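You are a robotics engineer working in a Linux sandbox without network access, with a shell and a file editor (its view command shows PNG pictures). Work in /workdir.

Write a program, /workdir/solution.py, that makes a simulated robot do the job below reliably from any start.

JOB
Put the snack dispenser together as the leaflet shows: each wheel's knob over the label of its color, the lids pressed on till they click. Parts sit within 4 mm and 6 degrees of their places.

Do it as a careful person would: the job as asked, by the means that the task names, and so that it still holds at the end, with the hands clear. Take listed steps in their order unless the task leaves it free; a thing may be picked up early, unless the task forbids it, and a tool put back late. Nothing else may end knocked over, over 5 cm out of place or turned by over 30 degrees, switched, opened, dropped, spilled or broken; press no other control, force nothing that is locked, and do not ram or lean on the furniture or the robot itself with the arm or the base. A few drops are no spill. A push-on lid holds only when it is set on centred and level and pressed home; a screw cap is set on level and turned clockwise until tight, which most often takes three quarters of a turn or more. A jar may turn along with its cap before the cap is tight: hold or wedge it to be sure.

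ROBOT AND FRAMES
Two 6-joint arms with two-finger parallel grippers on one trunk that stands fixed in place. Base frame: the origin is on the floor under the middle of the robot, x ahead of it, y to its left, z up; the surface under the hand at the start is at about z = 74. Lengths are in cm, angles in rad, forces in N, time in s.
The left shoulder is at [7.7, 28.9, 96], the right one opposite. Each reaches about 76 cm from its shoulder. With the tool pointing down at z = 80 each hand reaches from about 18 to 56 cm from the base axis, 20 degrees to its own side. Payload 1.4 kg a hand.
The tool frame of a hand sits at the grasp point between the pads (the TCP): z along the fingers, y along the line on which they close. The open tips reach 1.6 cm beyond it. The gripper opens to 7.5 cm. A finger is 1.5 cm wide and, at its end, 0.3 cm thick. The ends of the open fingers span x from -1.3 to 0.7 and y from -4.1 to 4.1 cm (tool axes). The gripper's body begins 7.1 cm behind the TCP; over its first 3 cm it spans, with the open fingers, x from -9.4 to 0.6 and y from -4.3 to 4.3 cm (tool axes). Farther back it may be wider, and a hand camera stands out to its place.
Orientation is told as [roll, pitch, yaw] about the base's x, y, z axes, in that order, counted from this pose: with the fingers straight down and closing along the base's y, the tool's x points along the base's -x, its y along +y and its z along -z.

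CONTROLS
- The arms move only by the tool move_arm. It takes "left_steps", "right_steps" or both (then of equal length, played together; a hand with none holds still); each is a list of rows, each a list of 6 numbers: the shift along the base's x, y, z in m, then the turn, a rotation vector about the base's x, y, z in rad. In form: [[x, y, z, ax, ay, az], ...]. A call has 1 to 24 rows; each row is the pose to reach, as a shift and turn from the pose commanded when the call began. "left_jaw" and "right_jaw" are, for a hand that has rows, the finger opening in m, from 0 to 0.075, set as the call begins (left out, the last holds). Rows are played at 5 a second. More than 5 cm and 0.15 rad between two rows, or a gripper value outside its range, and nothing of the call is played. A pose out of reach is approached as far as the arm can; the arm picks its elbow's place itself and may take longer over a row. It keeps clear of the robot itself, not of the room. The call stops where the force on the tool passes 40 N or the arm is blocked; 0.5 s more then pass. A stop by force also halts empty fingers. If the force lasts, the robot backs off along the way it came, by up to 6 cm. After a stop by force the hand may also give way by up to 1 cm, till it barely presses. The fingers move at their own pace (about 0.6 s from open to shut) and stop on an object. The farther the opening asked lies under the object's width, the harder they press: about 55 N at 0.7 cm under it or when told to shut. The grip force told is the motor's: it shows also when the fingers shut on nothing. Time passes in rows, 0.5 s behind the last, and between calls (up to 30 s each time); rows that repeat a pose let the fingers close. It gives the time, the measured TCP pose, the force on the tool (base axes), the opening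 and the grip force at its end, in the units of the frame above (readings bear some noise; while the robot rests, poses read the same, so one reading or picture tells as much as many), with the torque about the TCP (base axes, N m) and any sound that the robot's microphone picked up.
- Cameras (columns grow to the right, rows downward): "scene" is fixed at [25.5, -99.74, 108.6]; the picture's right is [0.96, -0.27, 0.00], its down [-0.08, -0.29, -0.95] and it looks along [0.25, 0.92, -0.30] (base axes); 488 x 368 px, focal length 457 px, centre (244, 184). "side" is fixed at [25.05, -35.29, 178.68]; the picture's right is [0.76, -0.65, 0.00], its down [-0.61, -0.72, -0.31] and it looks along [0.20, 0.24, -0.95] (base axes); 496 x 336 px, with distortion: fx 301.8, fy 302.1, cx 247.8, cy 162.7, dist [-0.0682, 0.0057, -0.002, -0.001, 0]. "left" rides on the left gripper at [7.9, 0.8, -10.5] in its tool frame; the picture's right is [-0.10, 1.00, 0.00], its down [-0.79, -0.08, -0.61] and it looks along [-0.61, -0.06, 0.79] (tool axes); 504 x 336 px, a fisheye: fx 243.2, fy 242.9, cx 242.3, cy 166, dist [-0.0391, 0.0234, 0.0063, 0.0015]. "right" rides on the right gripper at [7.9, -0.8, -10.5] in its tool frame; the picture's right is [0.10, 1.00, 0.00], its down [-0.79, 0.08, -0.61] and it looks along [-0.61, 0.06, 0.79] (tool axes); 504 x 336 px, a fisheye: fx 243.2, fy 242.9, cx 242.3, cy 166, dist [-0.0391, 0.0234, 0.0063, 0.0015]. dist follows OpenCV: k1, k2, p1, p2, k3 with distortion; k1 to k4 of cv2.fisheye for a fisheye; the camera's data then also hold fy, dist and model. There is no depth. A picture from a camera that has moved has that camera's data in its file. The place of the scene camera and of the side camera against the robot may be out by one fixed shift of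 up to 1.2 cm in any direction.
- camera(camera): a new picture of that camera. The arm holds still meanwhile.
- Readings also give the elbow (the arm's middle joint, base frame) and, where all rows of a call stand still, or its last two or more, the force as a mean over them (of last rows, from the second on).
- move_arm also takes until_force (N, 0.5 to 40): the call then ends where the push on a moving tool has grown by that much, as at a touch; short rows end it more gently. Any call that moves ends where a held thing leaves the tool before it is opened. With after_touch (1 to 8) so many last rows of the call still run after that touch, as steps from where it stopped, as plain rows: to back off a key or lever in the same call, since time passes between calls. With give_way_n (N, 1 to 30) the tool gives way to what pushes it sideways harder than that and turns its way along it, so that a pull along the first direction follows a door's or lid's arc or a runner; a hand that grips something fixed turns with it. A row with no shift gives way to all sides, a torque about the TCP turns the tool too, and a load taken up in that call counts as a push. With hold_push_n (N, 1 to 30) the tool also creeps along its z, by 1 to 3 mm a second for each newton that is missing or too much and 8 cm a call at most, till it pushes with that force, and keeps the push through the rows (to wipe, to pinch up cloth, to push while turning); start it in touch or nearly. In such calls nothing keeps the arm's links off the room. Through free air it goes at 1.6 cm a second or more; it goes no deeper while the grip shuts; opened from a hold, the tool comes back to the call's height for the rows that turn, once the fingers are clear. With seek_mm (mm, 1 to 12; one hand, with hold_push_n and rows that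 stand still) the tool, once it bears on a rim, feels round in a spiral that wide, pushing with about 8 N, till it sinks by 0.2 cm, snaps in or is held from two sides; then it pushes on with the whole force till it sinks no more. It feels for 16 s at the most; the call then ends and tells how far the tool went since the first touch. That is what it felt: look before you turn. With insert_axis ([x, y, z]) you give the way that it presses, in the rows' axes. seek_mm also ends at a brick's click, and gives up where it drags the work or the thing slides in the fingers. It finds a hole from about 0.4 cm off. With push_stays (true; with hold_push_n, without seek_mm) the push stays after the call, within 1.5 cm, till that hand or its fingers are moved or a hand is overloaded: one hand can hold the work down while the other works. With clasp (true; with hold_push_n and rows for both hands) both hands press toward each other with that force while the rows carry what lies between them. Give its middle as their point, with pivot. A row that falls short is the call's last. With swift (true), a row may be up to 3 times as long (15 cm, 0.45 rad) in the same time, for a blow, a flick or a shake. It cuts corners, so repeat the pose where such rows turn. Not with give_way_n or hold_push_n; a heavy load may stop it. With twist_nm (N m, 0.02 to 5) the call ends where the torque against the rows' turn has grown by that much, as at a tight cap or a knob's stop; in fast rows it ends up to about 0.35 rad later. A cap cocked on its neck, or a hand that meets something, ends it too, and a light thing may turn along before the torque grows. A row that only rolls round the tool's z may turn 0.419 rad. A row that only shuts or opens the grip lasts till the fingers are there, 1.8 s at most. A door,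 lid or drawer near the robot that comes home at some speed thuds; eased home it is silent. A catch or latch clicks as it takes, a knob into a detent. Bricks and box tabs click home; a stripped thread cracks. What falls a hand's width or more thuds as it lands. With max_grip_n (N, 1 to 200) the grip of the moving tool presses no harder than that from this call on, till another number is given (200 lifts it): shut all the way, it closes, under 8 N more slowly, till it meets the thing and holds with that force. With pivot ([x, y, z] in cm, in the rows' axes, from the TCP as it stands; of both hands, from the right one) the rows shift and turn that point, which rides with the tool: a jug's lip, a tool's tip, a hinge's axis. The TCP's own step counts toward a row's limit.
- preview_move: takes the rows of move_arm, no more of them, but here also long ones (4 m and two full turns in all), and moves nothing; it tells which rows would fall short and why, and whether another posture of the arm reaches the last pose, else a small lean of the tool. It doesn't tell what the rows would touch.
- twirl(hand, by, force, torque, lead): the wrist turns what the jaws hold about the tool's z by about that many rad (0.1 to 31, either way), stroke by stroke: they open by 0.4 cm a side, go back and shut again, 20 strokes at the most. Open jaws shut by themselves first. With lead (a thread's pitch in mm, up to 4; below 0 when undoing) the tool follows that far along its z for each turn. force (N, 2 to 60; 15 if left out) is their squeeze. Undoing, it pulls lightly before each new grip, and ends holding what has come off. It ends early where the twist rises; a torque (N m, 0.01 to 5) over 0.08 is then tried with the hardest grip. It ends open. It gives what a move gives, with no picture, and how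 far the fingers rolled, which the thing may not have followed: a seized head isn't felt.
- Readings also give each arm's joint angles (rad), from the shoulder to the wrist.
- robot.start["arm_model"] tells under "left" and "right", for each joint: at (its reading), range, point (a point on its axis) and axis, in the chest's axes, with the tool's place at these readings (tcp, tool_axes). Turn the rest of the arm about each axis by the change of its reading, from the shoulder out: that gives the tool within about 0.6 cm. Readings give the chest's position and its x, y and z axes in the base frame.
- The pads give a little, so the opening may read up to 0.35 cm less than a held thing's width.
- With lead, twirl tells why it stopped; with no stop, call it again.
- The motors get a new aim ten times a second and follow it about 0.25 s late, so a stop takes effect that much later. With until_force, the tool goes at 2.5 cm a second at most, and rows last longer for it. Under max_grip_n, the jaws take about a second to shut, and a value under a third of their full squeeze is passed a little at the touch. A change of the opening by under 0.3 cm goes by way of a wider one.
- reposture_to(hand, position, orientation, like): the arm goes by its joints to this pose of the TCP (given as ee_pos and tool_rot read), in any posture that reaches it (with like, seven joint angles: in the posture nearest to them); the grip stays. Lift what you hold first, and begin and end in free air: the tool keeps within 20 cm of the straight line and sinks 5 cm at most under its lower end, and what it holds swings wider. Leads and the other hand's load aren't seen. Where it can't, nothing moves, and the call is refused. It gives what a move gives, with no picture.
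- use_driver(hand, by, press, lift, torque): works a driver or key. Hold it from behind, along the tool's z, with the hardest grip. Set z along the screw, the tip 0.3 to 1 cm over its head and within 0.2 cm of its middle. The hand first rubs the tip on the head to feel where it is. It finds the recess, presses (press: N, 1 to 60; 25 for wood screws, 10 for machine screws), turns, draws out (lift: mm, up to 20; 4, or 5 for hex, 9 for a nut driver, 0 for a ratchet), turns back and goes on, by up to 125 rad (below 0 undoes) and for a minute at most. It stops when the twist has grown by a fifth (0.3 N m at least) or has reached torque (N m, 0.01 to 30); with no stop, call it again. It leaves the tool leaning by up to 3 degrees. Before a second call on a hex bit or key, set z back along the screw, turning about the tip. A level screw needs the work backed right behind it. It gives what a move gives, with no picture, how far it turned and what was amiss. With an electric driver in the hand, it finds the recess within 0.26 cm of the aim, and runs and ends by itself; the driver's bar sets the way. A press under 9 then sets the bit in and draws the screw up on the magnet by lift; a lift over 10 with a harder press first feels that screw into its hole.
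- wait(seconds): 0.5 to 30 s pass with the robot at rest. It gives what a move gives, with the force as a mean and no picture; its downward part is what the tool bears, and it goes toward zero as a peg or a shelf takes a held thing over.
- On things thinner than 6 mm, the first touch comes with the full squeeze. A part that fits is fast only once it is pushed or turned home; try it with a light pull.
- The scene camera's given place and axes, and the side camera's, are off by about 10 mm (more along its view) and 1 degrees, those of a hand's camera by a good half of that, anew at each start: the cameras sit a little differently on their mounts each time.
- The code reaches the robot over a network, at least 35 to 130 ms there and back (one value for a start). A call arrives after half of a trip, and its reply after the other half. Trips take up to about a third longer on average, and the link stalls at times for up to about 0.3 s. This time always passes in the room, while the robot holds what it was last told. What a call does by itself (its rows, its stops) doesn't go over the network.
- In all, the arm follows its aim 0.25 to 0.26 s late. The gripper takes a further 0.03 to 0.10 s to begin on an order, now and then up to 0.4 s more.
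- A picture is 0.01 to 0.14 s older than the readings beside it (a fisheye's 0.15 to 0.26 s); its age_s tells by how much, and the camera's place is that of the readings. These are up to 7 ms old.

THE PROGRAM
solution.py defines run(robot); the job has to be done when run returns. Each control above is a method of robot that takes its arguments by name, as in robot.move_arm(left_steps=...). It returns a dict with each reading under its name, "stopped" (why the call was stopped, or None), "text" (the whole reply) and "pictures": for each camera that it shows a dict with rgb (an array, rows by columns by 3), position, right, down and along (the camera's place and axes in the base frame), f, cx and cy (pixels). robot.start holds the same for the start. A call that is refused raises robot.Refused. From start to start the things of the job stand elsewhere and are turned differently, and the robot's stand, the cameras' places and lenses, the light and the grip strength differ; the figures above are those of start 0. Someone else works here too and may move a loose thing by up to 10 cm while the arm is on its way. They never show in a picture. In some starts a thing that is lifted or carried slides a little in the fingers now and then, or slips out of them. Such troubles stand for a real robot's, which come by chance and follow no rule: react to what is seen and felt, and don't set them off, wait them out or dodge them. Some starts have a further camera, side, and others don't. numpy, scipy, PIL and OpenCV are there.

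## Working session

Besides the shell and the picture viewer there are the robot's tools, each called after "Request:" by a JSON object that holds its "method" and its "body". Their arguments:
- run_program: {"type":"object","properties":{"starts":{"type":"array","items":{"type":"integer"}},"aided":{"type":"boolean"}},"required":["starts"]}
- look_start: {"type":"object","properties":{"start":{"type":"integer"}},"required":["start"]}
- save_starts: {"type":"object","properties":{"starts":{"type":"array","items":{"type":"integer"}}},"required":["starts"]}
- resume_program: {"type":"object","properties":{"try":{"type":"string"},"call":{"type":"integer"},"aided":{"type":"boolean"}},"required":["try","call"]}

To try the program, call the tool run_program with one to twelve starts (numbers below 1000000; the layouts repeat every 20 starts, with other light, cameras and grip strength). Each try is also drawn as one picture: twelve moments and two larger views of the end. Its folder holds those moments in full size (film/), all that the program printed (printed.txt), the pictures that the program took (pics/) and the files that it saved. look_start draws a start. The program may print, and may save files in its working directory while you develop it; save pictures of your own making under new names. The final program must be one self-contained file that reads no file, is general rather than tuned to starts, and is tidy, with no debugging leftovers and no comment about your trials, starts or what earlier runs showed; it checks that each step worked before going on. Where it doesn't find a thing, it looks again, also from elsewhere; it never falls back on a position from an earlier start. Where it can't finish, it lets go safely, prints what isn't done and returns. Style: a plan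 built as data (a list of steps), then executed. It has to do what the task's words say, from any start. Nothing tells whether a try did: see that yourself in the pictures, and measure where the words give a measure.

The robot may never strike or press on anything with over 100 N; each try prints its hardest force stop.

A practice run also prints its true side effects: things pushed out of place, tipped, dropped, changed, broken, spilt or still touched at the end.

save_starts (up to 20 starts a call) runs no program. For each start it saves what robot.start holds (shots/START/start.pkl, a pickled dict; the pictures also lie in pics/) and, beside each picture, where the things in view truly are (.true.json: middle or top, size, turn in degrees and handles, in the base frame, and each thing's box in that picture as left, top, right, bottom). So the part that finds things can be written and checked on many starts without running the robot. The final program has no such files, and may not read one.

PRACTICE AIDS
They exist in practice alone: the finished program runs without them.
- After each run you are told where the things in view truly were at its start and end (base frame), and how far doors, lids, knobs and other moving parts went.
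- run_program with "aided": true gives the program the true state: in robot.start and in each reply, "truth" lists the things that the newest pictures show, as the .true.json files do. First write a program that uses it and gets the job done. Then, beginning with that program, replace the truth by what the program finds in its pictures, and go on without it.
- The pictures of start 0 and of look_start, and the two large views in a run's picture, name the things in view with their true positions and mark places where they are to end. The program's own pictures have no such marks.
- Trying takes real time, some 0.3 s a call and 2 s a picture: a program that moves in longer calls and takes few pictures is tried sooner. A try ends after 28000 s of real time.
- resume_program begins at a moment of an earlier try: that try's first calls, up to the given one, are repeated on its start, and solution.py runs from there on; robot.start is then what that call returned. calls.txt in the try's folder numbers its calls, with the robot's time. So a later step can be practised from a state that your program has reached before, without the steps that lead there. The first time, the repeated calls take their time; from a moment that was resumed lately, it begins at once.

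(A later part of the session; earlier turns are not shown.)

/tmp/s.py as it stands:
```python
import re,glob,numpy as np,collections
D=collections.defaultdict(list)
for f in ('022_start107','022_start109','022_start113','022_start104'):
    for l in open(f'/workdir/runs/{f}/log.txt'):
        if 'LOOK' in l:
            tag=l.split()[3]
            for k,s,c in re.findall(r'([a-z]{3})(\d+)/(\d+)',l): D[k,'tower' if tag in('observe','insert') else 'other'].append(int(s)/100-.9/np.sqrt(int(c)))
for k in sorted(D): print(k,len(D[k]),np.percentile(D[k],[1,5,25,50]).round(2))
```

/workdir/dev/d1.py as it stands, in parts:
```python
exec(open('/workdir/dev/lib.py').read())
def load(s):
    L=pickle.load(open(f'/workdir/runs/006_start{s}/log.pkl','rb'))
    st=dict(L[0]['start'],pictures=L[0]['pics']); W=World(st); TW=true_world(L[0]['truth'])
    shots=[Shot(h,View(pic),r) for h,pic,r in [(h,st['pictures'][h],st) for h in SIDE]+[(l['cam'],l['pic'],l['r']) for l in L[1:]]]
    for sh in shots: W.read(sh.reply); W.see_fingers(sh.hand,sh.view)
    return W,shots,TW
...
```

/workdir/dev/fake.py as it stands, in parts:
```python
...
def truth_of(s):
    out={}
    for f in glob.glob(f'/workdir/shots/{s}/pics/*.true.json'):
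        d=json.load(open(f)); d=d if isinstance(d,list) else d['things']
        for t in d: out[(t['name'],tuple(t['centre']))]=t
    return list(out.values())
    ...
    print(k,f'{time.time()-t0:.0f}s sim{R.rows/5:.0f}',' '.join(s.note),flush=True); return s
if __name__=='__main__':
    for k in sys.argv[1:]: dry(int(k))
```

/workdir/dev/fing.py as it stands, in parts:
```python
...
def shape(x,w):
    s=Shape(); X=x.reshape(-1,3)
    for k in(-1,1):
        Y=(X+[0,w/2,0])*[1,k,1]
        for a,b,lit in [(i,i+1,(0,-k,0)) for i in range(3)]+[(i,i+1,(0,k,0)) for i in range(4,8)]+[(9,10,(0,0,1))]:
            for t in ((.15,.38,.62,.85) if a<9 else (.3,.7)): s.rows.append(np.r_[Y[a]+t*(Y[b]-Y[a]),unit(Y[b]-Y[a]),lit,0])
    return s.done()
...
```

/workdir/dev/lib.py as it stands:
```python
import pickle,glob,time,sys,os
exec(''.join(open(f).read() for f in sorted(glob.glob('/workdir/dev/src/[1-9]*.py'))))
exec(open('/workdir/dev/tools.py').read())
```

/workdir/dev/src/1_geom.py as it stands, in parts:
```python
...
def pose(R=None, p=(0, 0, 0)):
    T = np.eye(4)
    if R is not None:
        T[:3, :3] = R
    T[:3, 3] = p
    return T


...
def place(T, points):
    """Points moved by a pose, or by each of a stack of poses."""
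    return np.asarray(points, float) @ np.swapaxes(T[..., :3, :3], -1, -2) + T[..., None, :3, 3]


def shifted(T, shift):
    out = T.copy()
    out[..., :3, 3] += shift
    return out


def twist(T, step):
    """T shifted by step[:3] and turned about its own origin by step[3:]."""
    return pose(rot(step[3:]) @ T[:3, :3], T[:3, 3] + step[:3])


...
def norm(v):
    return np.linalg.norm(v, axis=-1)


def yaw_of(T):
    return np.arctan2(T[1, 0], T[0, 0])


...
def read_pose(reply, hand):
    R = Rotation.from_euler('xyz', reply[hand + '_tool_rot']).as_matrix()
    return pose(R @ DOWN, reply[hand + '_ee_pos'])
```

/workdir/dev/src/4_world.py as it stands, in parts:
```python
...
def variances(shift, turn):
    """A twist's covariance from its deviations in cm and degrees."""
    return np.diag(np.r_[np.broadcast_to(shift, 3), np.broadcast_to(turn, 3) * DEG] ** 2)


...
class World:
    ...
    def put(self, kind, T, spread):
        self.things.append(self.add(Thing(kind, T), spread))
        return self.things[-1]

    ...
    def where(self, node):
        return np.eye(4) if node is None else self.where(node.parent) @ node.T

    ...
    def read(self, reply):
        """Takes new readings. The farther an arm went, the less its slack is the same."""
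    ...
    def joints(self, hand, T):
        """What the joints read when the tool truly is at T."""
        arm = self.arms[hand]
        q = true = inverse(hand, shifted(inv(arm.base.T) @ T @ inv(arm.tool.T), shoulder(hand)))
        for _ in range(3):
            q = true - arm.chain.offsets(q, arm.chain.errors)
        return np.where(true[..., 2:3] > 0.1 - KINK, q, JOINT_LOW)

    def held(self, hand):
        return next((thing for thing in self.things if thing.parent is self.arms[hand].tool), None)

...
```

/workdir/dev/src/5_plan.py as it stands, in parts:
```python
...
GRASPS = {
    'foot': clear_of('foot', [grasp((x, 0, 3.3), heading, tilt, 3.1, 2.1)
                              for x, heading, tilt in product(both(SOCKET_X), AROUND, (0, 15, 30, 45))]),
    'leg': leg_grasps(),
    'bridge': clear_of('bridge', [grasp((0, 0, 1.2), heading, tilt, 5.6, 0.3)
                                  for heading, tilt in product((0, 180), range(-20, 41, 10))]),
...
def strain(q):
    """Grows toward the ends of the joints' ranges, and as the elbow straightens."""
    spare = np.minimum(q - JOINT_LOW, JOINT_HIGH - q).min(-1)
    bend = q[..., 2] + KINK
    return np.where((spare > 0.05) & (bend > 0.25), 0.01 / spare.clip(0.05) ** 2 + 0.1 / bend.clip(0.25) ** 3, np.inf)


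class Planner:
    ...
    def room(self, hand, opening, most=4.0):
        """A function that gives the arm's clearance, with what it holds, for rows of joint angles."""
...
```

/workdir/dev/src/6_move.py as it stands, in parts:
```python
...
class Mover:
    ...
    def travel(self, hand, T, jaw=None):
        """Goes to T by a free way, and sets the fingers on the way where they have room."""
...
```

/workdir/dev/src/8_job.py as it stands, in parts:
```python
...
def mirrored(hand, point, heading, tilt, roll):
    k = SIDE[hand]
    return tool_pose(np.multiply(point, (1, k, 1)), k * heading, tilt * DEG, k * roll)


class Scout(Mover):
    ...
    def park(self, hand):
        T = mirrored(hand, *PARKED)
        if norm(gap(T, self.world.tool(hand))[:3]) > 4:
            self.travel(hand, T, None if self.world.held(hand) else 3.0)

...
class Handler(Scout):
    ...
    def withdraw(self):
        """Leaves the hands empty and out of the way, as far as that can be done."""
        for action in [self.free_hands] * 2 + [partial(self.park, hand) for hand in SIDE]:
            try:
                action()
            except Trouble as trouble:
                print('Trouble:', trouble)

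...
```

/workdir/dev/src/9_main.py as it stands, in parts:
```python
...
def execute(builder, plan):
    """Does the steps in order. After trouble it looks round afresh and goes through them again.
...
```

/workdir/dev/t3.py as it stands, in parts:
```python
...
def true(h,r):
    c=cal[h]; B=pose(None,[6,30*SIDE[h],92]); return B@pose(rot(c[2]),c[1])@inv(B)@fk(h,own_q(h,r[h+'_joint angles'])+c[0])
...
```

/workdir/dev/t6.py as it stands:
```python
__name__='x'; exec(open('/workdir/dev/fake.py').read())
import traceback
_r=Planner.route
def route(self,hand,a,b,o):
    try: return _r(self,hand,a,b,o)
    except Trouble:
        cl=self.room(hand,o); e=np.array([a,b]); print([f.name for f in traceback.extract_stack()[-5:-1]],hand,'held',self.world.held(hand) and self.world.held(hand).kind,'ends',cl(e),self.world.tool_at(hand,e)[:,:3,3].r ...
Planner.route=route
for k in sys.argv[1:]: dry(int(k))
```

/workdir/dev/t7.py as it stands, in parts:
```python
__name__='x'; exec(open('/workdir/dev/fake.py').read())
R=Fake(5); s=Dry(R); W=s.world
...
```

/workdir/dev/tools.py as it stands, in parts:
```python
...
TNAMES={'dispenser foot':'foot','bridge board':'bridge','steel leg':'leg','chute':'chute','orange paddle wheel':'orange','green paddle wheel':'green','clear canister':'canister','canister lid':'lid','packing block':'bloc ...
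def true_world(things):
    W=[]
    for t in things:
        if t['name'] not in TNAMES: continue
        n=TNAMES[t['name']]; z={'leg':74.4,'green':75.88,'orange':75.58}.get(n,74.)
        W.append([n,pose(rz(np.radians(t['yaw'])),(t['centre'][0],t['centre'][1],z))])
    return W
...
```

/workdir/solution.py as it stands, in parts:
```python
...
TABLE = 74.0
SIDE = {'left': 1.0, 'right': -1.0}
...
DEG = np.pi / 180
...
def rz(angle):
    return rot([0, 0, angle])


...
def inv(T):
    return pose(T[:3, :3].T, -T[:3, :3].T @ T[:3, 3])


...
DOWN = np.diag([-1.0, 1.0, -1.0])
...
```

```bash
cd /workdir/dev; cat src/8_job.py
```

```text
# -------------------------------------------------------------------- skills

ORDER = list(SEATS)
BOLDEST = ['foot', 'bridge', 'block', 'lid', 'canister', 'chute', 'green', 'orange', 'leg', 'leaflet']
GOOD_SITE, SITE_ROOM = (41, 0), [[both(15), both(9), (0, 30)]]
Move = namedtuple('Move', 'cost thing hand grasp to')
COST = attrgetter('cost')

# Poses of the left hand (point, heading, tilt, roll) from which its camera sees the table; the right one mirrors them.
OVERVIEW = [((37, 14, 102), -0.5, 17, 0), ((47, 16, 100), -0.35, 20, -0.5), ((47, 36, 100), 0.1, 20, 0.5),
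            ((33, 42, 101), -1.1, 0, 0), ((30, 30, 102), 0.05, 0, 0)]
PARKED = ((27, 48, 100), 0.6, 10, 0)


def mirrored(hand, point, heading, tilt, roll):
    k = SIDE[hand]
    return tool_pose(np.multiply(point, (1, k, 1)), k * heading, tilt * DEG, k * roll)


class Scout(Mover):
    """Knows which parts are where, and which of them are fitted."""

    def __init__(self, robot):
        super().__init__(robot)
        self.labels, self.clicked, self.handled = {}, set(), False

    @property
    def foot(self):
        return self.world.all('foot')[0]

    def fitted(self, kind=None):
        return [thing for thing in self.world.things if thing.side is not None and kind in (None, thing.kind)]

    def loose(self, *kinds):
        return [thing for thing in self.world.things if thing.side is None and thing.kind in kinds]

    def sides(self, kind):
        """The seats of a kind that are still empty."""
        every = [0] if kind == 'bridge' else [-1, 1] if PARTS[kind] == 2 else [self.labels[kind]]
        return [side for side in every if side not in [part.side for part in self.fitted(kind)]]

    def supports(self, kind, side):
        into = SEATS[kind].into
        return self.world.all('foot') if into == 'foot' else [part for part in self.fitted(into) if part.side * side >= 0]

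    def home(self, thing, side):
        """The seat's pose in the foot's frame, if the thing sits in it."""
        T = inv(self.world.where(self.foot)) @ self.world.where(thing)
        home = min([seat_pose(thing.kind, side) @ turn for turn in SEATS[thing.kind].turns],
                   key=lambda seat: norm(gap(T, seat)[3:]))
        error = gap(T, home)
        spins = thing.kind == 'leg' or thing.kind in self.labels
        sits = norm(error[:2]) < 0.8 and error[2] < 0.45 and (spins or norm(error[3:]) < 6 * DEG)
        return home if sits and (thing.kind != 'lid' or side in self.clicked) else None

    def look(self, hand, *doubted, among=None):
        """Takes a picture and gives the things that it confirms. Doubted things are sought farther round."""
        world, view, seen = self.world, self.picture(hand), []
        world.see_fingers(hand, view)
        for thing in sorted(among or world.things, key=lambda t: (t.grasp is not None, BOLDEST.index(t.kind))):
            if thing.kind == 'leaflet':
                continue
            slip = world.IN_HAND if thing.grasp else world.SEATED if thing.parent else world.NUDGED
            fit = world.see(hand, view, thing, [0.3 * slip] + [10 * slip] * (thing in doubted or bool(thing.grasp)))
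            if fit and margin(thing, fit) > 0:
                seen.append(thing)
                thing.gone = False
            elif fit and not thing.parent:
                tones = view.sample(place(thing.T, thing.shape.body), world.hiders(thing))[1]
                thing.gone |= len(tones) > 40 and likeness(tones - world.greys[hand], 'table').mean() > 0.7
        return seen

    def park(self, hand):
        T = mirrored(hand, *PARKED)
        if norm(gap(T, self.world.tool(hand))[:3]) > 4:
            self.travel(hand, T, None if self.world.held(hand) else 3.0)

    def sight(self, hand, point):
        return point - self.world.where(self.world.arms[hand].camera)[:3, 3]

    def watch(self, hand, point, across=np.zeros(3)):
        """Brings a free hand's camera to bear on a point, if it can."""
        T = self.planner.vantage(hand, point, across)
        if T is not None:
            self.travel(hand, T, 3.0)
        return T is not None

    def shots(self, overview, points):
        """Pictures by both hands: from the overview poses that have room, and of each point from two sides."""
        world, shots = self.world, []

        def shoot(hand):
            view = self.picture(hand)
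            world.see_fingers(hand, view)
            shots.append(Shot(hand, view, self.reply))

        for hand in sorted(SIDE, key=lambda h: -SIDE[h] * world.tool(h)[1, 3]):
            self.park(hand)
        for hand in SIDE:
            shoot(hand)
            for stand in overview:
                poses = np.array([shifted(mirrored(hand, *stand), step) for step in ([0, 0, 0], [-3, 0, 6], [-6, 0, 12])])
                q = world.joints(hand, poses)
                for T in poses[np.isfinite(strain(q)) & (self.planner.room(hand, 3.0, 5.0)(q) > 4)][:1]:
                    self.travel(hand, T, 3.0)
                    shoot(hand)
            for point, second in product(points, (0, 1)):
                if SIDE[hand] * point[1] > -25 and self.watch(hand, point, second * self.sight(hand, point)):
                    shoot(hand)
            self.park(hand)
        return shots

    def likely(self, kind):
        """Poses at which a missing thing is sought first: its seats and, for a leg, the packing block."""
        poses = [block.T @ pose(p=(x, 0, 0.4)) for block in self.world.all('block') for x in both(3.5) if kind == 'leg']
        if kind in SEATS and self.labels and self.world.all('foot'):
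            poses += [self.foot.T @ seat_pose(kind, side) for side in self.sides(kind) if self.supports(kind, side)]
        return poses

    def survey(self):
        """Checks the known things and finds the missing ones, if need be from further places."""
        world, shots, first = self.world, [], self.world.table is None
        overview, points = OVERVIEW, world.lost[:2]
        for _ in range(4):
            fresh = self.shots(overview, points)
            shots += fresh
            finder = Finder(world, shots)
            if first:
                finder.learn_table()
            Finder(world, fresh).check()
            for least, kind in product((0.09, 0.04), PARTS):
                while len(world.all(kind)) < PARTS[kind] and self.find(finder, kind, least):
                    pass
            if first:
                finder.learn_table()
            spots = finder.unexplained()
            world.read(self.reply)
            world.lost.clear()
            if not world.missing():
                return
            overview, points = [], self.planner.rng.permutation(np.r_[spots, [(*GOOD_SITE, TABLE)]])[:3]
        raise Trouble('not found: ' + ', '.join(NAMES[kind] for kind in world.missing()))

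    def find(self, finder, kind, least):
        thing = finder.find(kind, self.likely(kind), RESTS[kind][:None if self.handled else 1], least)
        if thing and kind == 'foot':
            self.labels = finder.labels(thing)
            if not self.labels:
                self.world.forget(thing)
                return False
        for side in self.sides(kind) if thing and kind in SEATS and self.world.all('foot') else []:
            if self.supports(kind, side) and self.home(thing, side) is not None:
                thing.side, thing.home = side, self.home(thing, side)
                self.world.hand_over(thing, self.foot)
        return thing is not None


class Handler(Scout):
    """Picks things up and lets go of them."""

    def grip(self, hand, thing, grasp):
        world = self.world
        if any(other.gone for other in world.things):
            raise Trouble('a thing is not where it was')
        self.park(OTHER[hand])
        self.travel(hand, way_out(world.where(thing) @ grasp.T, BACK_OFF), grasp.opening)
        outside, self.handled = world.tool(hand), True
        try:
            self.close_in(hand, thing, grasp)
        except Trouble:
            self.planner.failures[hand, id(grasp)] += 2
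            self.jaw(hand, grasp.opening)
            self.slide(hand, outside, 0.7)
            world.forget(thing)
            raise
        world.hand_over(thing, world.arms[hand].tool)
        world.loosen(thing, variances((0.12, 0.2, 0.12), 2.5))
        thing.grasp = grasp

    def close_in(self, hand, thing, grasp):
        """Nears a thing in stages, with a look before each, and shuts the fingers on it."""
        world, planned, name = self.world, self.world.where(thing), NAMES[thing.kind]
        for distance in (2.2, 0, None):
            seen = thing in self.look(hand, thing) or distance is None and not thing.gone
            if not seen or norm(gap(world.where(thing), planned) * [1, 1, 1, 6, 6, 6]) > 1.5:
                raise Trouble('the %s is not where it was' % name)
            if distance is None:
                self.settle(hand, world.where(thing) @ grasp.T)
            elif not self.slide(hand, way_out(world.where(thing) @ grasp.T, distance), 0.6, until_force=20):
                raise Trouble('the hand met something at the %s' % name)
        if abs(self.jaw(hand, 0) - grasp.width) > 0.6:
            raise Trouble('the hand missed the %s' % name)

    def lift(self, hand, thing, grasp):
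        self.grip(hand, thing, grasp)
        self.slide(hand, shifted(self.world.tool(hand), LIFT * UP), 0.6)
        self.check_hold(hand, self.look(hand))

    def check_hold(self, hand, seen):
        """The fingers' opening tells whether they hold a thing; for a thin wall the pictures have to."""
        thing = self.world.held(hand)
        if self.world.widths[hand] < max(thing.grasp.width - 1.2, 0.08 * (thing not in seen)):
            self.lose(hand)

    def let_go(self, hand, parent, T, spread):
        """Opens the hand and draws it back; the thing is then expected at T in its new parent."""
        world, thing = self.world, self.world.held(hand)
        opening, thing.grasp = thing.grasp.opening, None
        world.reset(thing, parent, T, spread)
        self.jaw(hand, opening)
        self.slide(hand, way_out(world.tool(hand), BACK_OFF), 0.7)

    def set_down(self, hand, T):
        world, thing = self.world, self.world.held(hand)
        self.travel(hand, shifted(T, LIFT * UP) @ inv(thing.T))
        self.check_hold(hand, self.look(hand))
        if self.slide(hand, shifted(T, 0.8 * UP) @ inv(thing.T), 0.5, until_force=25):
            self.settle(hand, shifted(T, 0.8 * UP) @ inv(thing.T), upright=0.3)
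            self.slide(hand, shifted(T, -0.25 * UP) @ inv(thing.T), 0.25, until_force=15)
        self.rest(hand, T)

    def rest(self, hand, T):
        """Lets go of a thing that rests on the table much as at T."""
        thing = self.world.held(hand)
        self.let_go(hand, None, twist(T, gap(self.world.where(thing), T) * [1, 1, 0, 0, 0, 1]), 4 * self.world.NUDGED)
        if thing not in self.look(hand, thing):
            thing.gone = True

    def free_hands(self):
        """Puts what the hands hold back on the table."""
        for hand in SIDE:
            thing = self.world.held(hand)
            if thing and thing.kind == 'foot':
                self.rest(hand, on_table(pose(), 0, 0, yaw_of(self.world.where(thing))))
            elif thing:
                self.check_hold(hand, [thing])
                self.put_back(hand, thing)

    def withdraw(self):
        """Leaves the hands empty and out of the way, as far as that can be done."""
        for action in [self.free_hands] * 2 + [partial(self.park, hand) for hand in SIDE]:
            try:
                action()
            except Trouble as trouble:
                print('Trouble:', trouble)

    def put_back(self, hand, thing):
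        here, held = self.world.where(thing), [thing.grasp._replace(T=inv(thing.T))]
        if self.planner.room(hand, thing.grasp.width)(self.world.joints(hand, self.world.tool(hand))[None]) < 0.5:
            self.slide(hand, shifted(self.world.tool(hand), LIFT * UP), 0.5)
        self.park(OTHER[hand])
        spots, others = self.planner.spots(thing, [], 300), self.planner.bodies(thing)
        costs = [self.planner.costs(hand, held, T, LIFT, others)[0] + norm(gap(T, here)[:3]) / 15 + 3 * (T[2, 2] < 0.9)
                 for T in spots]
        if not np.isfinite(costs).any():
            raise Trouble('no room to put down the %s' % NAMES[thing.kind])
        self.set_down(hand, spots[np.argmin(costs)])


class Builder(Handler):
    """Chooses how to carry out each step, and does it."""

    def seat(self, kind, side):
        """A part's place in the foot's frame, following how the parts under it sit."""
        T = seat_pose(kind, side)
        below = [part for part in self.supports(kind, side) if part.parent]
        if not below:
            return T
        mouths = np.array([[part.home[0, 3] or T[0, 3], 0, T[2, 3] + SEATS[kind].depth] for part in below])
        moves = [part.T @ inv(part.home) for part in below]
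        shifts = np.array([place(move, [mouth])[0] - mouth for move, mouth in zip(moves, mouths)])
        yaw = yaw_of(moves[0]) if len(below) == 1 else np.diff(shifts[:, 1])[0] / np.diff(mouths[:, 0])[0]
        return twist(T, np.r_[np.clip(shifts.mean(0)[:2], -0.3, 0.3), 0, 0, 0, np.clip(yaw, -0.04, 0.04)])

    def built_before(self, kind, F):
        """The foot at F, with the parts that go on before this kind."""
        return [(self.foot.shape.boxes, F)] + [
            (SHAPES[earlier].boxes, F @ seat_pose(earlier, side)) for earlier in ORDER[:ORDER.index(kind)]
            for side in self.sides(earlier) + [part.side for part in self.fitted(earlier)]]

    def left_lying(self, thing):
        """The other things that will still be on the table when this one is fitted."""
        later = self.loose(*FIXTURES, *ORDER[ORDER.index(thing.kind):])
        return [(other.shape.boxes, self.world.where(other)) for other in later if other is not thing]

    def seat_costs(self, hand, thing, side, F, grasps=None):
        mates = self.built_before(thing.kind, F)
        mates += [(part.shape.boxes, F @ part.T) for part in self.fitted(thing.kind)]
        return self.planner.seat_costs(hand, thing.kind, grasps or GRASPS[thing.kind],
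                                       F @ seat_pose(thing.kind, side), self.left_lying(thing), mates)

    def onward(self, thing, F, sides=None):
        """Each hand's grasp costs for seating a thing."""
        return {hand: np.min([self.seat_costs(hand, thing, side, F)[0] for side in sides or self.sides(thing.kind)], 0)
                for hand in SIDE}

    def direct(self, thing, onward, others=None, T=None):
        """The best single grasp from the table to the seat."""
        costs = {hand: onward[hand] + self.planner.pick_costs(hand, thing, T, np.isfinite(onward[hand]), others)
                 for hand in SIDE}
        hand = min(SIDE, key=lambda h: costs[h].min())
        return Move(costs[hand].min(), thing, hand, GRASPS[thing.kind][costs[hand].argmin()], None)

    def aside(self, thing, F, sides=None, avoid=()):
        """The best way to set a thing down where it can later be taken to its seat, with the foot at F."""
        planner, best = self.planner, Move(np.inf, thing, None, None, None)
        picks = {hand: planner.pick_costs(hand, thing) for hand in SIDE}
        if not np.isfinite(list(picks.values())).any():
            return best
        onward, here = self.onward(thing, F, sides), self.world.where(thing)
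        later = self.built_before(thing.kind, F) + self.left_lying(thing)
        for k, T in enumerate(planner.spots(thing, [(SITE_ROOM, F), *avoid], 900)):
            if k > 200 and best.cost < 12:
                break
            cost = norm(gap(T, here)[:3]) / 40 + min(self.direct(thing, onward, later, T).cost,
                                                     20 + norm((T - F)[:3, 3]) / 5 + 10 * (T[2, 2] < 0.9))
            for hand in SIDE:
                puts = cost + picks[hand] + planner.pick_costs(hand, thing, T, cost + picks[hand] < best.cost)
                if puts.min() < best.cost:
                    best = Move(puts.min(), thing, hand, GRASPS[thing.kind][puts.argmin()], T)
        return best

    def make_room(self, things):
        """Moves away one thing that keeps the hands from one of these."""
        F = self.world.where(self.foot)
        for thing, other in product(things, self.loose(*ORDER[1:])):
            if other is not thing and norm((thing.T - other.T)[:3, 3]) < 25 and any(np.isfinite(
                    self.planner.pick_costs(hand, thing, others=self.planner.bodies(thing, other))).any() for hand in SIDE):
                move = self.aside(other, F, avoid=[([[both(14), both(14), (0, 30)]], thing.T)])
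                if np.isfinite(move.cost):
                    return self.carry_out(move)
        raise Trouble('no way to get at the %s' % NAMES[things[0].kind])

    def carry_out(self, move):
        if not np.isfinite(move.cost):
            return self.make_room([move.thing])
        self.lift(move.hand, move.thing, move.grasp)
        self.set_down(move.hand, move.to)

    def gather(self):
        """Fetches the parts that the hands could not get at once the dispenser stands before them."""
        F = self.world.where(self.foot)
        for thing in sorted(self.loose(*ORDER[2:]), key=lambda t: t.T[0, 3]):
            later = self.built_before(ORDER[min(ORDER.index(thing.kind) + 1, len(ORDER) - 1)], F) + self.left_lying(thing)
            now, then = [min(self.planner.pick_costs(hand, thing, others=others).min() for hand in SIDE)
                         for others in (None, later)]
            if then > now + 2:
                self.carry_out(self.aside(thing, F))

    def site_cost(self, F):
        """How hard the parts are to seat with the foot at F."""
        others = [(thing.shape.boxes, self.world.where(thing)) for thing in self.loose(*FIXTURES)]

        def cost(kind, side, beside=()):
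            mates = self.built_before(kind, F) + [(SHAPES[kind].boxes, F @ seat_pose(kind, s)) for s in beside]
            near = max(SIDE, key=lambda h: SIDE[h] * sum(self.world.where(t)[1, 3] for t in self.world.all(kind)))
            seat, least = SEATS[kind], np.inf
            for hand, extra in ((near, 0), (OTHER[near], 4)):
                for turn in seat.turns if kind in self.labels else seat.turns[:1]:
                    if least > extra + 1:
                        costs = self.planner.costs(hand, GRASPS[kind], F @ seat_pose(kind, side) @ turn,
                                                   seat.depth + HOVER, others, mates)
                        least = min(least, extra + (costs + [g.cost for g in GRASPS[kind]]).min())
            return least

        total = 0.0
        for kind in ORDER[::-1]:
            sides = self.sides(kind)
            if np.isfinite(total):
                total += (cost(kind, sides[0]) if len(sides) == 1 else
                          min(cost(kind, first) + cost(kind, -first, [first]) for first in sides))
        return total

    @cached_property
    def site_costs(self):
        return np.array([min(30, self.site_cost(on_table(pose(), *GOOD_SITE, yaw * DEG))) for yaw in AROUND])

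    def sweep(self, path):
        """The loose things that the foot would meet on a path, or None if it cannot go there."""
        world, skin = self.world, self.foot.shape.skin
        rim = place(path, skin[(skin[:, 2] == 0) & (abs(skin[:, :2]) > (12, 6)).any(1)])
        inland = world.inland(rim).min(1)
        if inland.min() < min(-1, inland[0] - 0.3) or inland[-1] < min(0, inland[0]):
            return None
        met = []
        for thing in self.loose(*FIXTURES, *ORDER):
            gaps = Obstacles([(thing.shape.boxes, world.where(thing))]).clearance(rim, 0)
            if gaps.min() < min(1.6, gaps[0] - 0.3):
                if thing.kind in (*FIXTURES, 'leg'):
                    return None
                met.append(thing)
        return met

    def drag(self, F, swing, cleared):
        """The best way to make a swing from F, once the cleared things are gone."""
        path, grasps = F @ swing.path, GRASPS['foot']
        others = self.planner.bodies(self.foot, *cleared)
        costs = {hand: np.array([g.cost / 4 if g.T[0, 3] * swing.end > 0 else np.inf for g in grasps]) for hand in SIDE}
        for hand, T in product(SIDE, path[[0, -1, 4, 2, 6]]):
            costs[hand] += self.planner.costs(hand, grasps, T, 0, others, only=np.isfinite(costs[hand])) / 10
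        hand = min(SIDE, key=lambda h: costs[h].min())
        return Move(costs[hand].min(), self.foot, hand, grasps[costs[hand].argmin()], path)

    def plan_site(self):
        """The first of up to two drags to a better site, with the things in its way and all poses to come."""
        start = self.world.where(self.foot)
        least, best = self.site_cost(start) - 1, None
        if least < self.site_costs.min() + 2:
            return None
        ends = np.array([swing.path[-1] for swing in SWINGS])
        sites = (start @ ends)[:, None] @ np.r_[[pose()], ends]
        efforts = np.array([swing.cost for swing in SWINGS])
        efforts = efforts[:, None] + np.r_[0, efforts]
        hopes = efforts + 0.5 * np.maximum(norm(sites[..., :2, 3] - GOOD_SITE) - 3, 0) + np.interp(
            np.arctan2(sites[..., 1, 0], sites[..., 0, 0]), np.radians(AROUND), self.site_costs, period=2 * np.pi)
        firsts, judged = {}, 0
        for k in np.argsort(hopes, None):
            i, j = np.unravel_index(k, hopes.shape)
            if hopes[i, j] + 0.5 > least or judged > 25 and best:
                break
            if i not in firsts:
                met = self.sweep(start @ SWINGS[i].path)
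                firsts[i] = met, met is not None and self.drag(start, SWINGS[i], met)
            met, first = firsts[i]
            if not first or not np.isfinite(first.cost):
                continue
            onward = first.to[-1] @ SWINGS[j - 1].path if j else first.to[-1:]
            later = self.sweep(onward)
            if later is None:
                continue
            cost = first.cost + 1.5 * len(set(met + later))
            if j and hopes[i, j] + cost < least:
                cost += self.drag(first.to[-1], SWINGS[j - 1], met + later).cost
            if hopes[i, j] + cost < least:
                judged += 1
                cost += efforts[i, j] + self.site_cost(sites[i, j])
                if cost < least:
                    least, best = cost, (first, met, np.r_[first.to, onward])
        return best

    def place_foot(self):
        """Walks the foot, by one socket and then the other, to where the arms can build on it."""
        world, foot = self.world, self.foot
        for _ in range(0 if self.fitted() else 5):
            plan = self.plan_site()
            if plan is None:
                return
            move, met, poses = plan
            for thing in met:
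                self.carry_out(self.aside(thing, poses[-1], avoid=[(SITE_ROOM, T) for T in poses[::2]]))
            self.grip(move.hand, foot, move.grasp)
            for k, tool in enumerate(move.to[1:] @ inv(foot.T)):
                free = self.slide(move.hand, tool, 0.8, until_force=25)
                if k % 2 or not free:
                    world.may_turn(foot, world.tool(move.hand)[:3, 3], 4)
                    self.look(move.hand)
                if not free:
                    break
            self.rest(move.hand, move.to[-1])

    def next_side(self, kind):
        """Of two empty seats, the one that a part in the other would hinder most."""
        F = self.world.where(self.foot)
        hand = max(SIDE, key=lambda h: SIDE[h] * sum(self.world.where(t)[1, 3] for t in self.loose(kind)))

        def hindered(side):
            mates = self.built_before(kind, F) + [(SHAPES[kind].boxes, F @ seat_pose(kind, -side))]
            return self.planner.seat_costs(hand, kind, GRASPS[kind], F @ seat_pose(kind, side), [], mates)[0].min()
        return max(self.sides(kind), key=hindered)

    def fit_all(self, kind):
        while self.sides(kind):
            self.fit(kind)

    def fit(self, kind):
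        """Puts a loose part into its seat, by way of the table if one grasp will not do."""
        side = self.next_side(kind)
        if any(part.side * side >= 0 and SEATS[part.kind].z > SEATS[kind].z for part in self.fitted()):
            raise Trouble('the place of the %s is built over' % NAMES[kind])
        for _ in range(4):
            F, things = self.world.where(self.foot), self.loose(kind)
            move = min([self.direct(thing, self.onward(thing, F, [side])) for thing in things], key=COST)
            if move.cost > (30 if kind == 'leg' else 6):
                detour = min([self.aside(thing, F, [side]) for thing in things], key=COST)
                if detour.cost + 2 < move.cost:
                    self.carry_out(detour)
                    continue
            if np.isfinite(move.cost):
                self.lift(move.hand, move.thing, move.grasp)
                return self.insert(move.hand, side)
            self.make_room(things)
        raise Trouble('no way to bring the %s to its place' % NAMES[kind])

    def best_turn(self, hand, side):
        """Of the turns in which the held part may sit, the easiest for the grip as it is, or else as it was planned."""
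        thing, F = self.world.held(hand), self.world.where(self.foot)
        for grasp in (thing.grasp._replace(T=inv(thing.T)), thing.grasp):
            cost, turn = self.seat_costs(hand, thing, side, F, [grasp])
            if np.isfinite(cost[0]):
                return SEATS[thing.kind].turns[turn[0]]
        raise Trouble('the %s cannot be fitted from this grip' % NAMES[thing.kind])

    def insert(self, hand, side):
        """Carries the held part over its seat, leads it in under both cameras and lets go."""
        world, thing = self.world, self.world.held(hand)
        kind, seat, other = thing.kind, SEATS[thing.kind], OTHER[hand]
        turn = self.best_turn(hand, side)

        def tool_for(stage):
            return world.where(self.foot) @ self.seat(kind, side) @ stage @ turn @ inv(thing.T)

        def height():
            return (inv(world.where(self.foot)) @ world.where(thing))[2, 3] - seat.z

        def effort(way):
            return strain(world.joints(hand, np.array([tool_for(stage) for stage in way]))).max()

        def observe():
            seen = sum([self.look(eye, self.foot) for eye in eyes], [])
            self.check_hold(hand, seen)
            if thing not in seen:
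                raise Trouble('the %s has shifted in the hand' % NAMES[kind])
            if not set(seen) & set(self.supports(kind, side)):
                raise Trouble('the %s is not where it was' % seat.into)

        mouth = place(world.where(self.foot) @ seat_pose(kind, side), [seat.depth * UP])[0]
        self.travel(hand, tool_for(pose(p=(seat.depth + HOVER) * UP)))
        eyes = [hand] + [other] * self.watch(other, mouth, self.sight(hand, mouth))
        observe()
        for attempt in range(4):
            way = min([way_in(kind, side, front) for front in (-1, 1)], key=effort)
            self.slide(hand, tool_for(way[0]), 0.5)
            if attempt:
                world.loosen(self.foot, 0.2 * world.NUDGED)
                eyes = [hand] + [other] * self.watch(other, mouth, self.sight(other, mouth))
            observe()
            self.settle(hand, tool_for(way[0]), thing.T[:3, 3], 0.3)
            self.sounds.clear()
            self.creep(hand, [tool_for(stage) for stage in way], thing.T[:3, 3])
            for _ in range(4 * (kind == 'lid')):
                if height() < 0.6 and not self.heard_click():
                    self.creep(hand, [tool_for(pose()), tool_for(pose(p=-0.3 * UP))], thing.T[:3, 3])
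            world.loosen(thing, 0.3 * world.IN_HAND)
            self.look(hand, among=[thing])
            if self.heard_click() if kind == 'lid' else height() < 0.4:
                break
        else:
            raise Trouble('the %s does not go in' % NAMES[kind])
        if kind == 'lid':
            self.clicked.add(side)
        thing.side, thing.home = side, seat_pose(kind, side) @ turn
        self.let_go(hand, self.foot, self.seat(kind, side) @ turn, world.SEATED)
        seen = sum([self.look(eye, thing) for eye in eyes], [])
        if kind != 'lid' and self.home(thing, side) is None:
            world.forget(thing)
        if thing not in seen or thing not in world.things:
            raise Trouble('the %s is not seen to sit in its place' % NAMES[kind])

    def heard_click(self):
        return any(word in sound for sound in self.sounds for word in ('snap', 'click'))

    def inspect(self):
        """Looks at the finished dispenser from several sides."""
        middle = self.world.where(self.foot)[:3, 3] + 16 * UP
        Finder(self.world, self.shots([], [middle])).check()
        self.world.read(self.reply)
        for thing in self.fitted():
            if thing.kind != 'lid' and self.home(thing, thing.side) is None:
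                self.world.forget(thing)
        if self.world.missing():
            raise Trouble('not in place: ' + ', '.join(NAMES[kind] for kind in self.world.missing()))
```

```bash
cd /workdir/dev; cat src/[1-9]*.py > /tmp/s.py; python3 -m pyflakes /tmp/s.py 2>&1 | head; python3 -c "
import time;t=time.time();exec(open('/tmp/s.py').read());print(time.time()-t,{k:len(v) for k,v in GRASPS.items()})"; ls /workdir /workdir/runs | tr '\n' ' '; ls /workdir/shots; cat /workdir/runs/022_start107/printed.txt | tail -20; ls /workdir/runs/022_start107 | grep -v '^v'
```

```text
python3.13: No module named pyflakes
0.7067391872406006 {'foot': 192, 'leg': 127, 'bridge': 14, 'chute': 60, 'canister': 56, 'lid': 120, 'orange': 87, 'green': 87}
/workdir: dev km.py lay.py pics runs shots solution.py start0 v  /workdir/runs: 002_start5 003_start3 004_start10 004_start5 005_start5 006_start0 006_start1 006_start11 006_start12 006_start14 006_start15 006_start16 006_start18 006_start2 006_start4 006_start6 006_start8 007_start5 008_start5 009_start2 009_start5 010_start5 011_start2 012_start5 013_start5 014_start3 015_start3 016_start3 017_start3 018_start3 019_start3 020_start3 021_start3 022_start100 022_start101 022_start104 022_start107 022_start109 022_start113 0
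1
10
11
12
13
14
15
16
17
18
19
2
3
4
5
6
7
8
9
calls.txt
film
film.png
log.txt
pics
printed.txt
solution.py
```

```bash
cd /workdir; python3 - <<'E'
exec(open('/workdir/dev/fake.py').read().replace("__name__=='__main__'","0"))
for k in range(20):
    T=truth_of(k)
    print(k,' '.join(f"{TNAMES.get(t['name'],t['name'])[:4]}({t['centre'][0]:.0f},{t['centre'][1]:.0f})" for t in sorted(T,key=lambda t:t['name'])))
print(T[0])
E
```

```text
0 brid(37,-13) lid(35,-36) lid(39,-53) chut(62,19) chut(39,31) cani(76,11) cani(51,19) foot(55,-7) gree(33,10) oran(34,19) bloc(46,-34) leg(48,-31) leg(45,-38)
1 brid(35,-15) lid(33,-41) lid(53,-36) chut(55,24) chut(50,10) cani(65,-9) cani(42,25) foot(52,-14) gree(59,5) oran(40,11) bloc(42,-38) leg(42,-34) leg(42,-41)
2 brid(29,-11) lid(29,-30) lid(36,-55) chut(44,24) chut(71,21) cani(60,9) cani(57,32) foot(53,-10) gree(28,14) oran(36,13) bloc(48,-33) leg(46,-30) leg(49,-36)
3 brid(28,-10) lid(38,-41) lid(32,-29) chut(43,37) chut(24,34) cani(51,26) cani(62,40) foot(54,3) gree(35,19) leaf(76,-5) oran(40,45) bloc(50,-22) leg(48,-19) leg(51,-25)
4 brid(26,-4) lid(40,-26) lid(28,-29) chut(37,18) chut(26,22) cani(47,23) cani(59,56) foot(50,5) gree(59,24) oran(38,44) bloc(46,-10) leg(46,-6) leg(46,-13)
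5 brid(32,-6) lid(36,-26) lid(39,-43) chut(56,26) chut(35,39) cani(44,30) cani(67,32) foot(46,-1) gree(32,13) oran(62,15) bloc(51,-24) leg(49,-21) leg(52,-27)
6 brid(39,-7) cand(42,82) lid(57,-30) lid(55,-48) chut(41,34) chut(44,24) cani(58,30) cani(70,13) foot(59,-9) gree(50,16) oran(73,29) bloc(45,-31) leg(46,-27) leg(45,-34)
7 brid(30,-14) lid(56,-18) lid(30,-39) chut(29,23) chut(49,30) cani(62,28) cani(43,15) foot(53,-2) gree(31,36) oran(54,14) bloc(42,-32) leg(42,-29) leg(41,-36)
8 brid(33,-12) lid(60,-28) lid(52,-44) chut(32,37) chut(51,24) cani(66,23) cani(44,37) foot(56,3) gree(42,18) oran(70,32) bloc(46,-23) leg(47,-20) leg(44,-26)
9 brid(36,3) lid(39,-20) lid(40,-32) chut(52,29) chut(47,50) cani(67,14) cani(66,31) foot(52,8) gree(41,39) oran(51,40) bloc(56,-14) leg(54,-11) leg(57,-17)
10 brid(30,5) lid(33,-26) lid(45,-44) chut(46,22) chut(34,42) cani(56,18) cani(58,36) foot(50,1) gree(38,29) oran(27,24) bloc(46,-22) leg(45,-19) leg(47,-26)
11 brid(32,-4) cand(32,82) lid(39,-30) lid(34,-44) chut(60,0) chut(67,30) cani(62,11) cani(35,33) foot(50,-12) gree(43,16) oran(52,28) bloc(56,-33) leg(55,-29) leg(56,-36)
12 brid(32,-0) lid(40,-22) lid(35,-36) chut(31,21) chut(41,44) cani(46,30) cani(63,34) foot(47,-3) gree(62,-5) oran(64,21) bloc(54,-26) leg(52,-23) leg(55,-29)
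13 brid(30,-4) lid(37,-31) lid(35,-43) chut(43,41) chut(61,32) cani(48,8) cani(61,17) foot(53,-7) gree(36,22) oran(32,35) bloc(46,-26) leg(47,-22) leg(46,-29)
14 brid(24,-15) lid(29,-35) lid(37,-48) chut(29,31) chut(42,13) cani(53,12) cani(63,33) foot(46,-9) gree(31,21) oran(50,30) bloc(53,-33) leg(52,-30) leg(53,-36)
15 brid(30,-6) lid(33,-29) lid(56,-22) chut(34,19) chut(48,20) cani(59,4) cani(72,28) foot(44,-1) gree(45,30) oran(50,41) bloc(44,-26) leg(44,-22) leg(44,-30)
16 brid(29,10) lid(32,-11) lid(35,-42) chut(50,12) chut(45,29) cani(62,17) cani(74,17) foot(54,-4) gree(49,38) oran(35,29) bloc(39,-27) leg(39,-23) leg(38,-30)
17 brid(30,-6) lid(33,-30) lid(50,-53) chut(61,-13) chut(43,31) cani(47,15) cani(68,29) foot(47,-9) gree(32,13) oran(28,25) bloc(49,-32) leg(49,-28) leg(49,-36)
18 brid(38,3) cand(38,92) lid(59,-20) lid(54,-34) chut(53,21) chut(49,31) cani(61,31) cani(52,49) foot(54,2) gree(42,23) oran(35,36) bloc(47,-20) leg(46,-16) leg(47,-23)
19 brid(38,3) lid(35,-21) lid(39,-42) chut(31,41) chut(38,30) cani(53,25) cani(50,36) foot(53,4) gree(29,26) oran(41,50) bloc(55,-25) leg(55,-21) leg(54,-28)
{'name': 'dispenser foot', 'centre': [53.0, 3.8, 75.9], 'size': [26.0, 13.0, 3.8], 'yaw': -89.0, 'tilt': 0, 'foot_top_z': [74.0, 77.8], 'box': [134, 156, 257, 215]}
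```

```bash
cd /workdir/dev; cat > lint.py <<'E'
import ast,sys,builtins,symtable,re,collections
src=open(sys.argv[1]).read(); tree=ast.parse(src)
top=symtable.symtable(src,'s','exec'); G={s.get_name() for s in top.get_symbols() if s.is_assigned() or s.is_imported() or s.is_namespace()}|set(dir(builtins))
def walk(t):
    for s in t.get_symbols():
        if s.is_referenced() and s.is_global() and s.get_name() not in G: print('undefined',s.get_name(),'in',t.get_name())
        if t.get_type()=='function' and s.is_local() and s.is_assigned() and not s.is_referenced() and not s.get_name().startswith('_') and not any(s.get_name() in c.get_identifiers() for c in t.get_children()): print('unused local',s.get_name(),'in',t.get_name())
    for c in t.get_children(): walk(c)
walk(top)
names=collections.Counter(n.id for n in ast.walk(tree) if isinstance(n,ast.Name) and isinstance(n.ctx,ast.Load))+collections.Counter(n.attr for n in ast.walk(tree) if isinstance(n,ast.Attribute) and isinstance(n.ctx,ast.Load))
for g in G-set(dir(builtins)):
    if not names[g] and g!='run': print('unused global',g)
meths={n.name for c in ast.walk(tree) if isinstance(c,ast.ClassDef) for n in c.body if isinstance(n,ast.FunctionDef)}
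for m in meths:
    if not names[m] and not m.startswith('__'): print('unused method',m)
stored={n.attr for n in ast.walk(tree) if isinstance(n,ast.Attribute) and isinstance(n.ctx,ast.Store)}|{t.id for c in ast.walk(tree) if isinstance(c,ast.ClassDef) for n in c.body if isinstance(n,ast.Assign) for t in n.targets if isinstance(t,ast.Name)}
for n in ast.walk(tree):
    if isinstance(n,ast.Attribute) and isinstance(n.value,ast.Name) and n.value.id in('self','world','planner','finder','builder') and n.attr not in meths|stored: print('no attr',n.value.id,n.attr,n.lineno)
for a in stored:
    if not names[a]: print('unused attr',a)
for f in ast.walk(tree):
    if isinstance(f,ast.FunctionDef):
        used={n.id for n in ast.walk(f) if isinstance(n,ast.Name)}
        for a in f.args.args:
            if a.arg not in used and a.arg not in('self','memo'): print('unused arg',a.arg,f.name)
L=src.split('\n'); print(len(L),'lines; long:',[(i+1,len(l)) for i,l in enumerate(L) if len(l)>120])
E
python3 lint.py /tmp/s.py
cat > fake.py <<'E'
exec(open('/workdir/dev/lib.py').read())
import json
def truth_of(s):
    out={}
    for f in glob.glob(f'/workdir/shots/{s}/pics/*.true.json'):
        d=json.load(open(f)); d=d if isinstance(d,list) else d['things']
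        for t in d: out[(t['name'],tuple(t['centre']))]=t
    return list(out.values())
class Fake:
    class Refused(Exception): pass
    def __init__(s,k):
        s.start=pickle.load(open(f'/workdir/shots/{k}/start.pkl','rb')); s.r=dict(s.start); s.T={h:read_pose(s.r,h) for h in SIDE}; s.rows=0; s.b=None; s.w=0
    def move_arm(s,**a):
        r=dict(s.r,stopped=None,text='heard: snap')
        for h in SIDE:
            if h+'_steps' in a:
                st=np.array(a[h+'_steps']); s.rows+=len(st)+3
                d=np.diff(np.vstack([np.zeros(6),st]),axis=0); assert norm(d[:,:3]).max()<.05
                Rs=Rotation.from_rotvec(np.vstack([np.zeros(3),st[:,3:]])); assert (Rs[1:]*Rs[:-1].inv()).magnitude().max()<.15
                s.T[h]=T=twist(s.T[h],st[-1]*[100,100,100,1,1,1]); r[h+'_ee_pos']=T[:3,3]; r[h+'_tool_rot']=Rotation.from_matrix(T[:3,:3]@DOWN).as_euler('xyz')
                if h+'_jaw' in a: r[h+'_width']=a[h+'_jaw']*100 or s.w
        s.r=r; return r
class Dry(Builder):
    def look(s,hand,*a,**k): return list(s.world.things)
    def survey(s):
        for h in SIDE: s.park(h)
        if not s.handled:
            for hand in SIDE:
                n=0
                for stand in OVERVIEW:
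                    poses = np.array([shifted(mirrored(hand, *stand), step) for step in ([0, 0, 0], [-3, 0, 6], [-6, 0, 12])]); q = s.world.joints(hand, poses)
                    for T in poses[np.isfinite(strain(q)) & (s.planner.room(hand, 3.0, 5.0)(q) > 4)][:1]: s.travel(hand,T,3.0); n+=1
                s.park(hand)
                if n<len(OVERVIEW): s.note.append(f'(over{n})')
    def inspect(s): pass
    def grip(s,h,t,g):
        s.robot.w=g.width; s.note.append(f"{t.kind[:3]}{h[0].upper()}{np.degrees(np.arccos(-(s.world.where(t)@g.T)[2,2])):.0f}{'p' if g.width<1 else 'x' if g.cost>3 else ''}"); super().grip(h,t,g)
    def set_down(s,h,T): s.note[-1]+='>T'+'L'*(T[2,2]<.9); super().set_down(h,T)
    def rest(s,h,T):
        t=s.world.held(h); super().rest(h,T)
        if t.kind=='foot': s.note[-1]+=f'>({t.T[0,3]:.0f},{t.T[1,3]:.0f},{yaw_of(t.T)/DEG:.0f})'
    def watch(s,*a,**k):
        ok=super().watch(*a,**k)
        if not ok: s.note[-1]+='(nowatch)'
        return ok
def setup(k):
    R=Fake(k); s=Dry(R); W=s.world; s.note=[]
    for n,T in true_world(truth_of(k)): W.put(n,T,variances((.1,.1,.01),(.1,.1,.7)))
    P=np.vstack([place(t.T,t.shape.skin) for t in W.things]); x0=min(33,P[:,0].min()-1.5); ym=(P[:,1].min()+P[:,1].max())/2
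    W.table=np.array([[-1,0,x0],[1,0,-x0-70],[0,1,-ym-61],[0,-1,ym-61.]])
    W.put('leaflet',pose(rz(-np.pi/2),(max(P[:,0].max()+8,76),ym,TABLE)),variances(1,1))
    o=1 if k%2 else -1; s.labels={'orange':o,'green':-o}; s.note.append(f'e{x0:.0f}')
    return s
def dry(k,s=None):
    t0=time.time(); s=s or setup(k)
    global print; p=print; print=lambda *a:s.note.append('<<'+' '.join(map(str,a))+'>>')
    try: left=execute(s,[Step(x.goal,getattr(Dry,x.action.__name__),x.arguments) for x in PLAN]); s.withdraw()
    finally: print=p
    print(k,'UNDONE' if left else 'ok',f'{time.time()-t0:.0f}s sim{s.robot.rows/5:.0f}',' '.join(s.note),flush=True); return s
if __name__=='__main__':
    for k in sys.argv[1:]: dry(int(k))
E
cd /workdir; OMP_NUM_THREADS=1 timeout 500 python3 dev/t6.py 0
```

```text
unused local z in hand_balls
unused local x in hand_balls
unused local level in __init__
unused local colours in __init__
unused local here in slope
unused local clearance in clear_of
unused local point in wheel_grasps
unused local far in swing
unused local corner in way_in
unused local ring in vantage
unused local other in vantage
unused local samples in learn_table
unused local points in share
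unused local stand in shots
unused local world in set_down
unused local here in put_back
unused local held in put_back
unused local others in put_back
unused local F in fit
unused global wrap
2083 lines; long: [(937, 122), (1019, 121), (1064, 121), (1133, 123), (1247, 125), (1449, 122), (1510, 122), (1568, 122), (1794, 124), (1810, 122)]Traceback (most recent call last):
  File "/workdir/dev/t6.py", line 9, in <module>
    for k in sys.argv[1:]: dry(int(k))
                           ~~~^^^^^^^^
  File "<string>", line 57, in dry
  File "<string>", line 2068, in execute
  File "<string>", line 1916, in place_foot
  File "<string>", line 1804, in carry_out
  File "<string>", line 38, in set_down
TypeError: can't multiply sequence by non-int of type 'numpy.bool'
```

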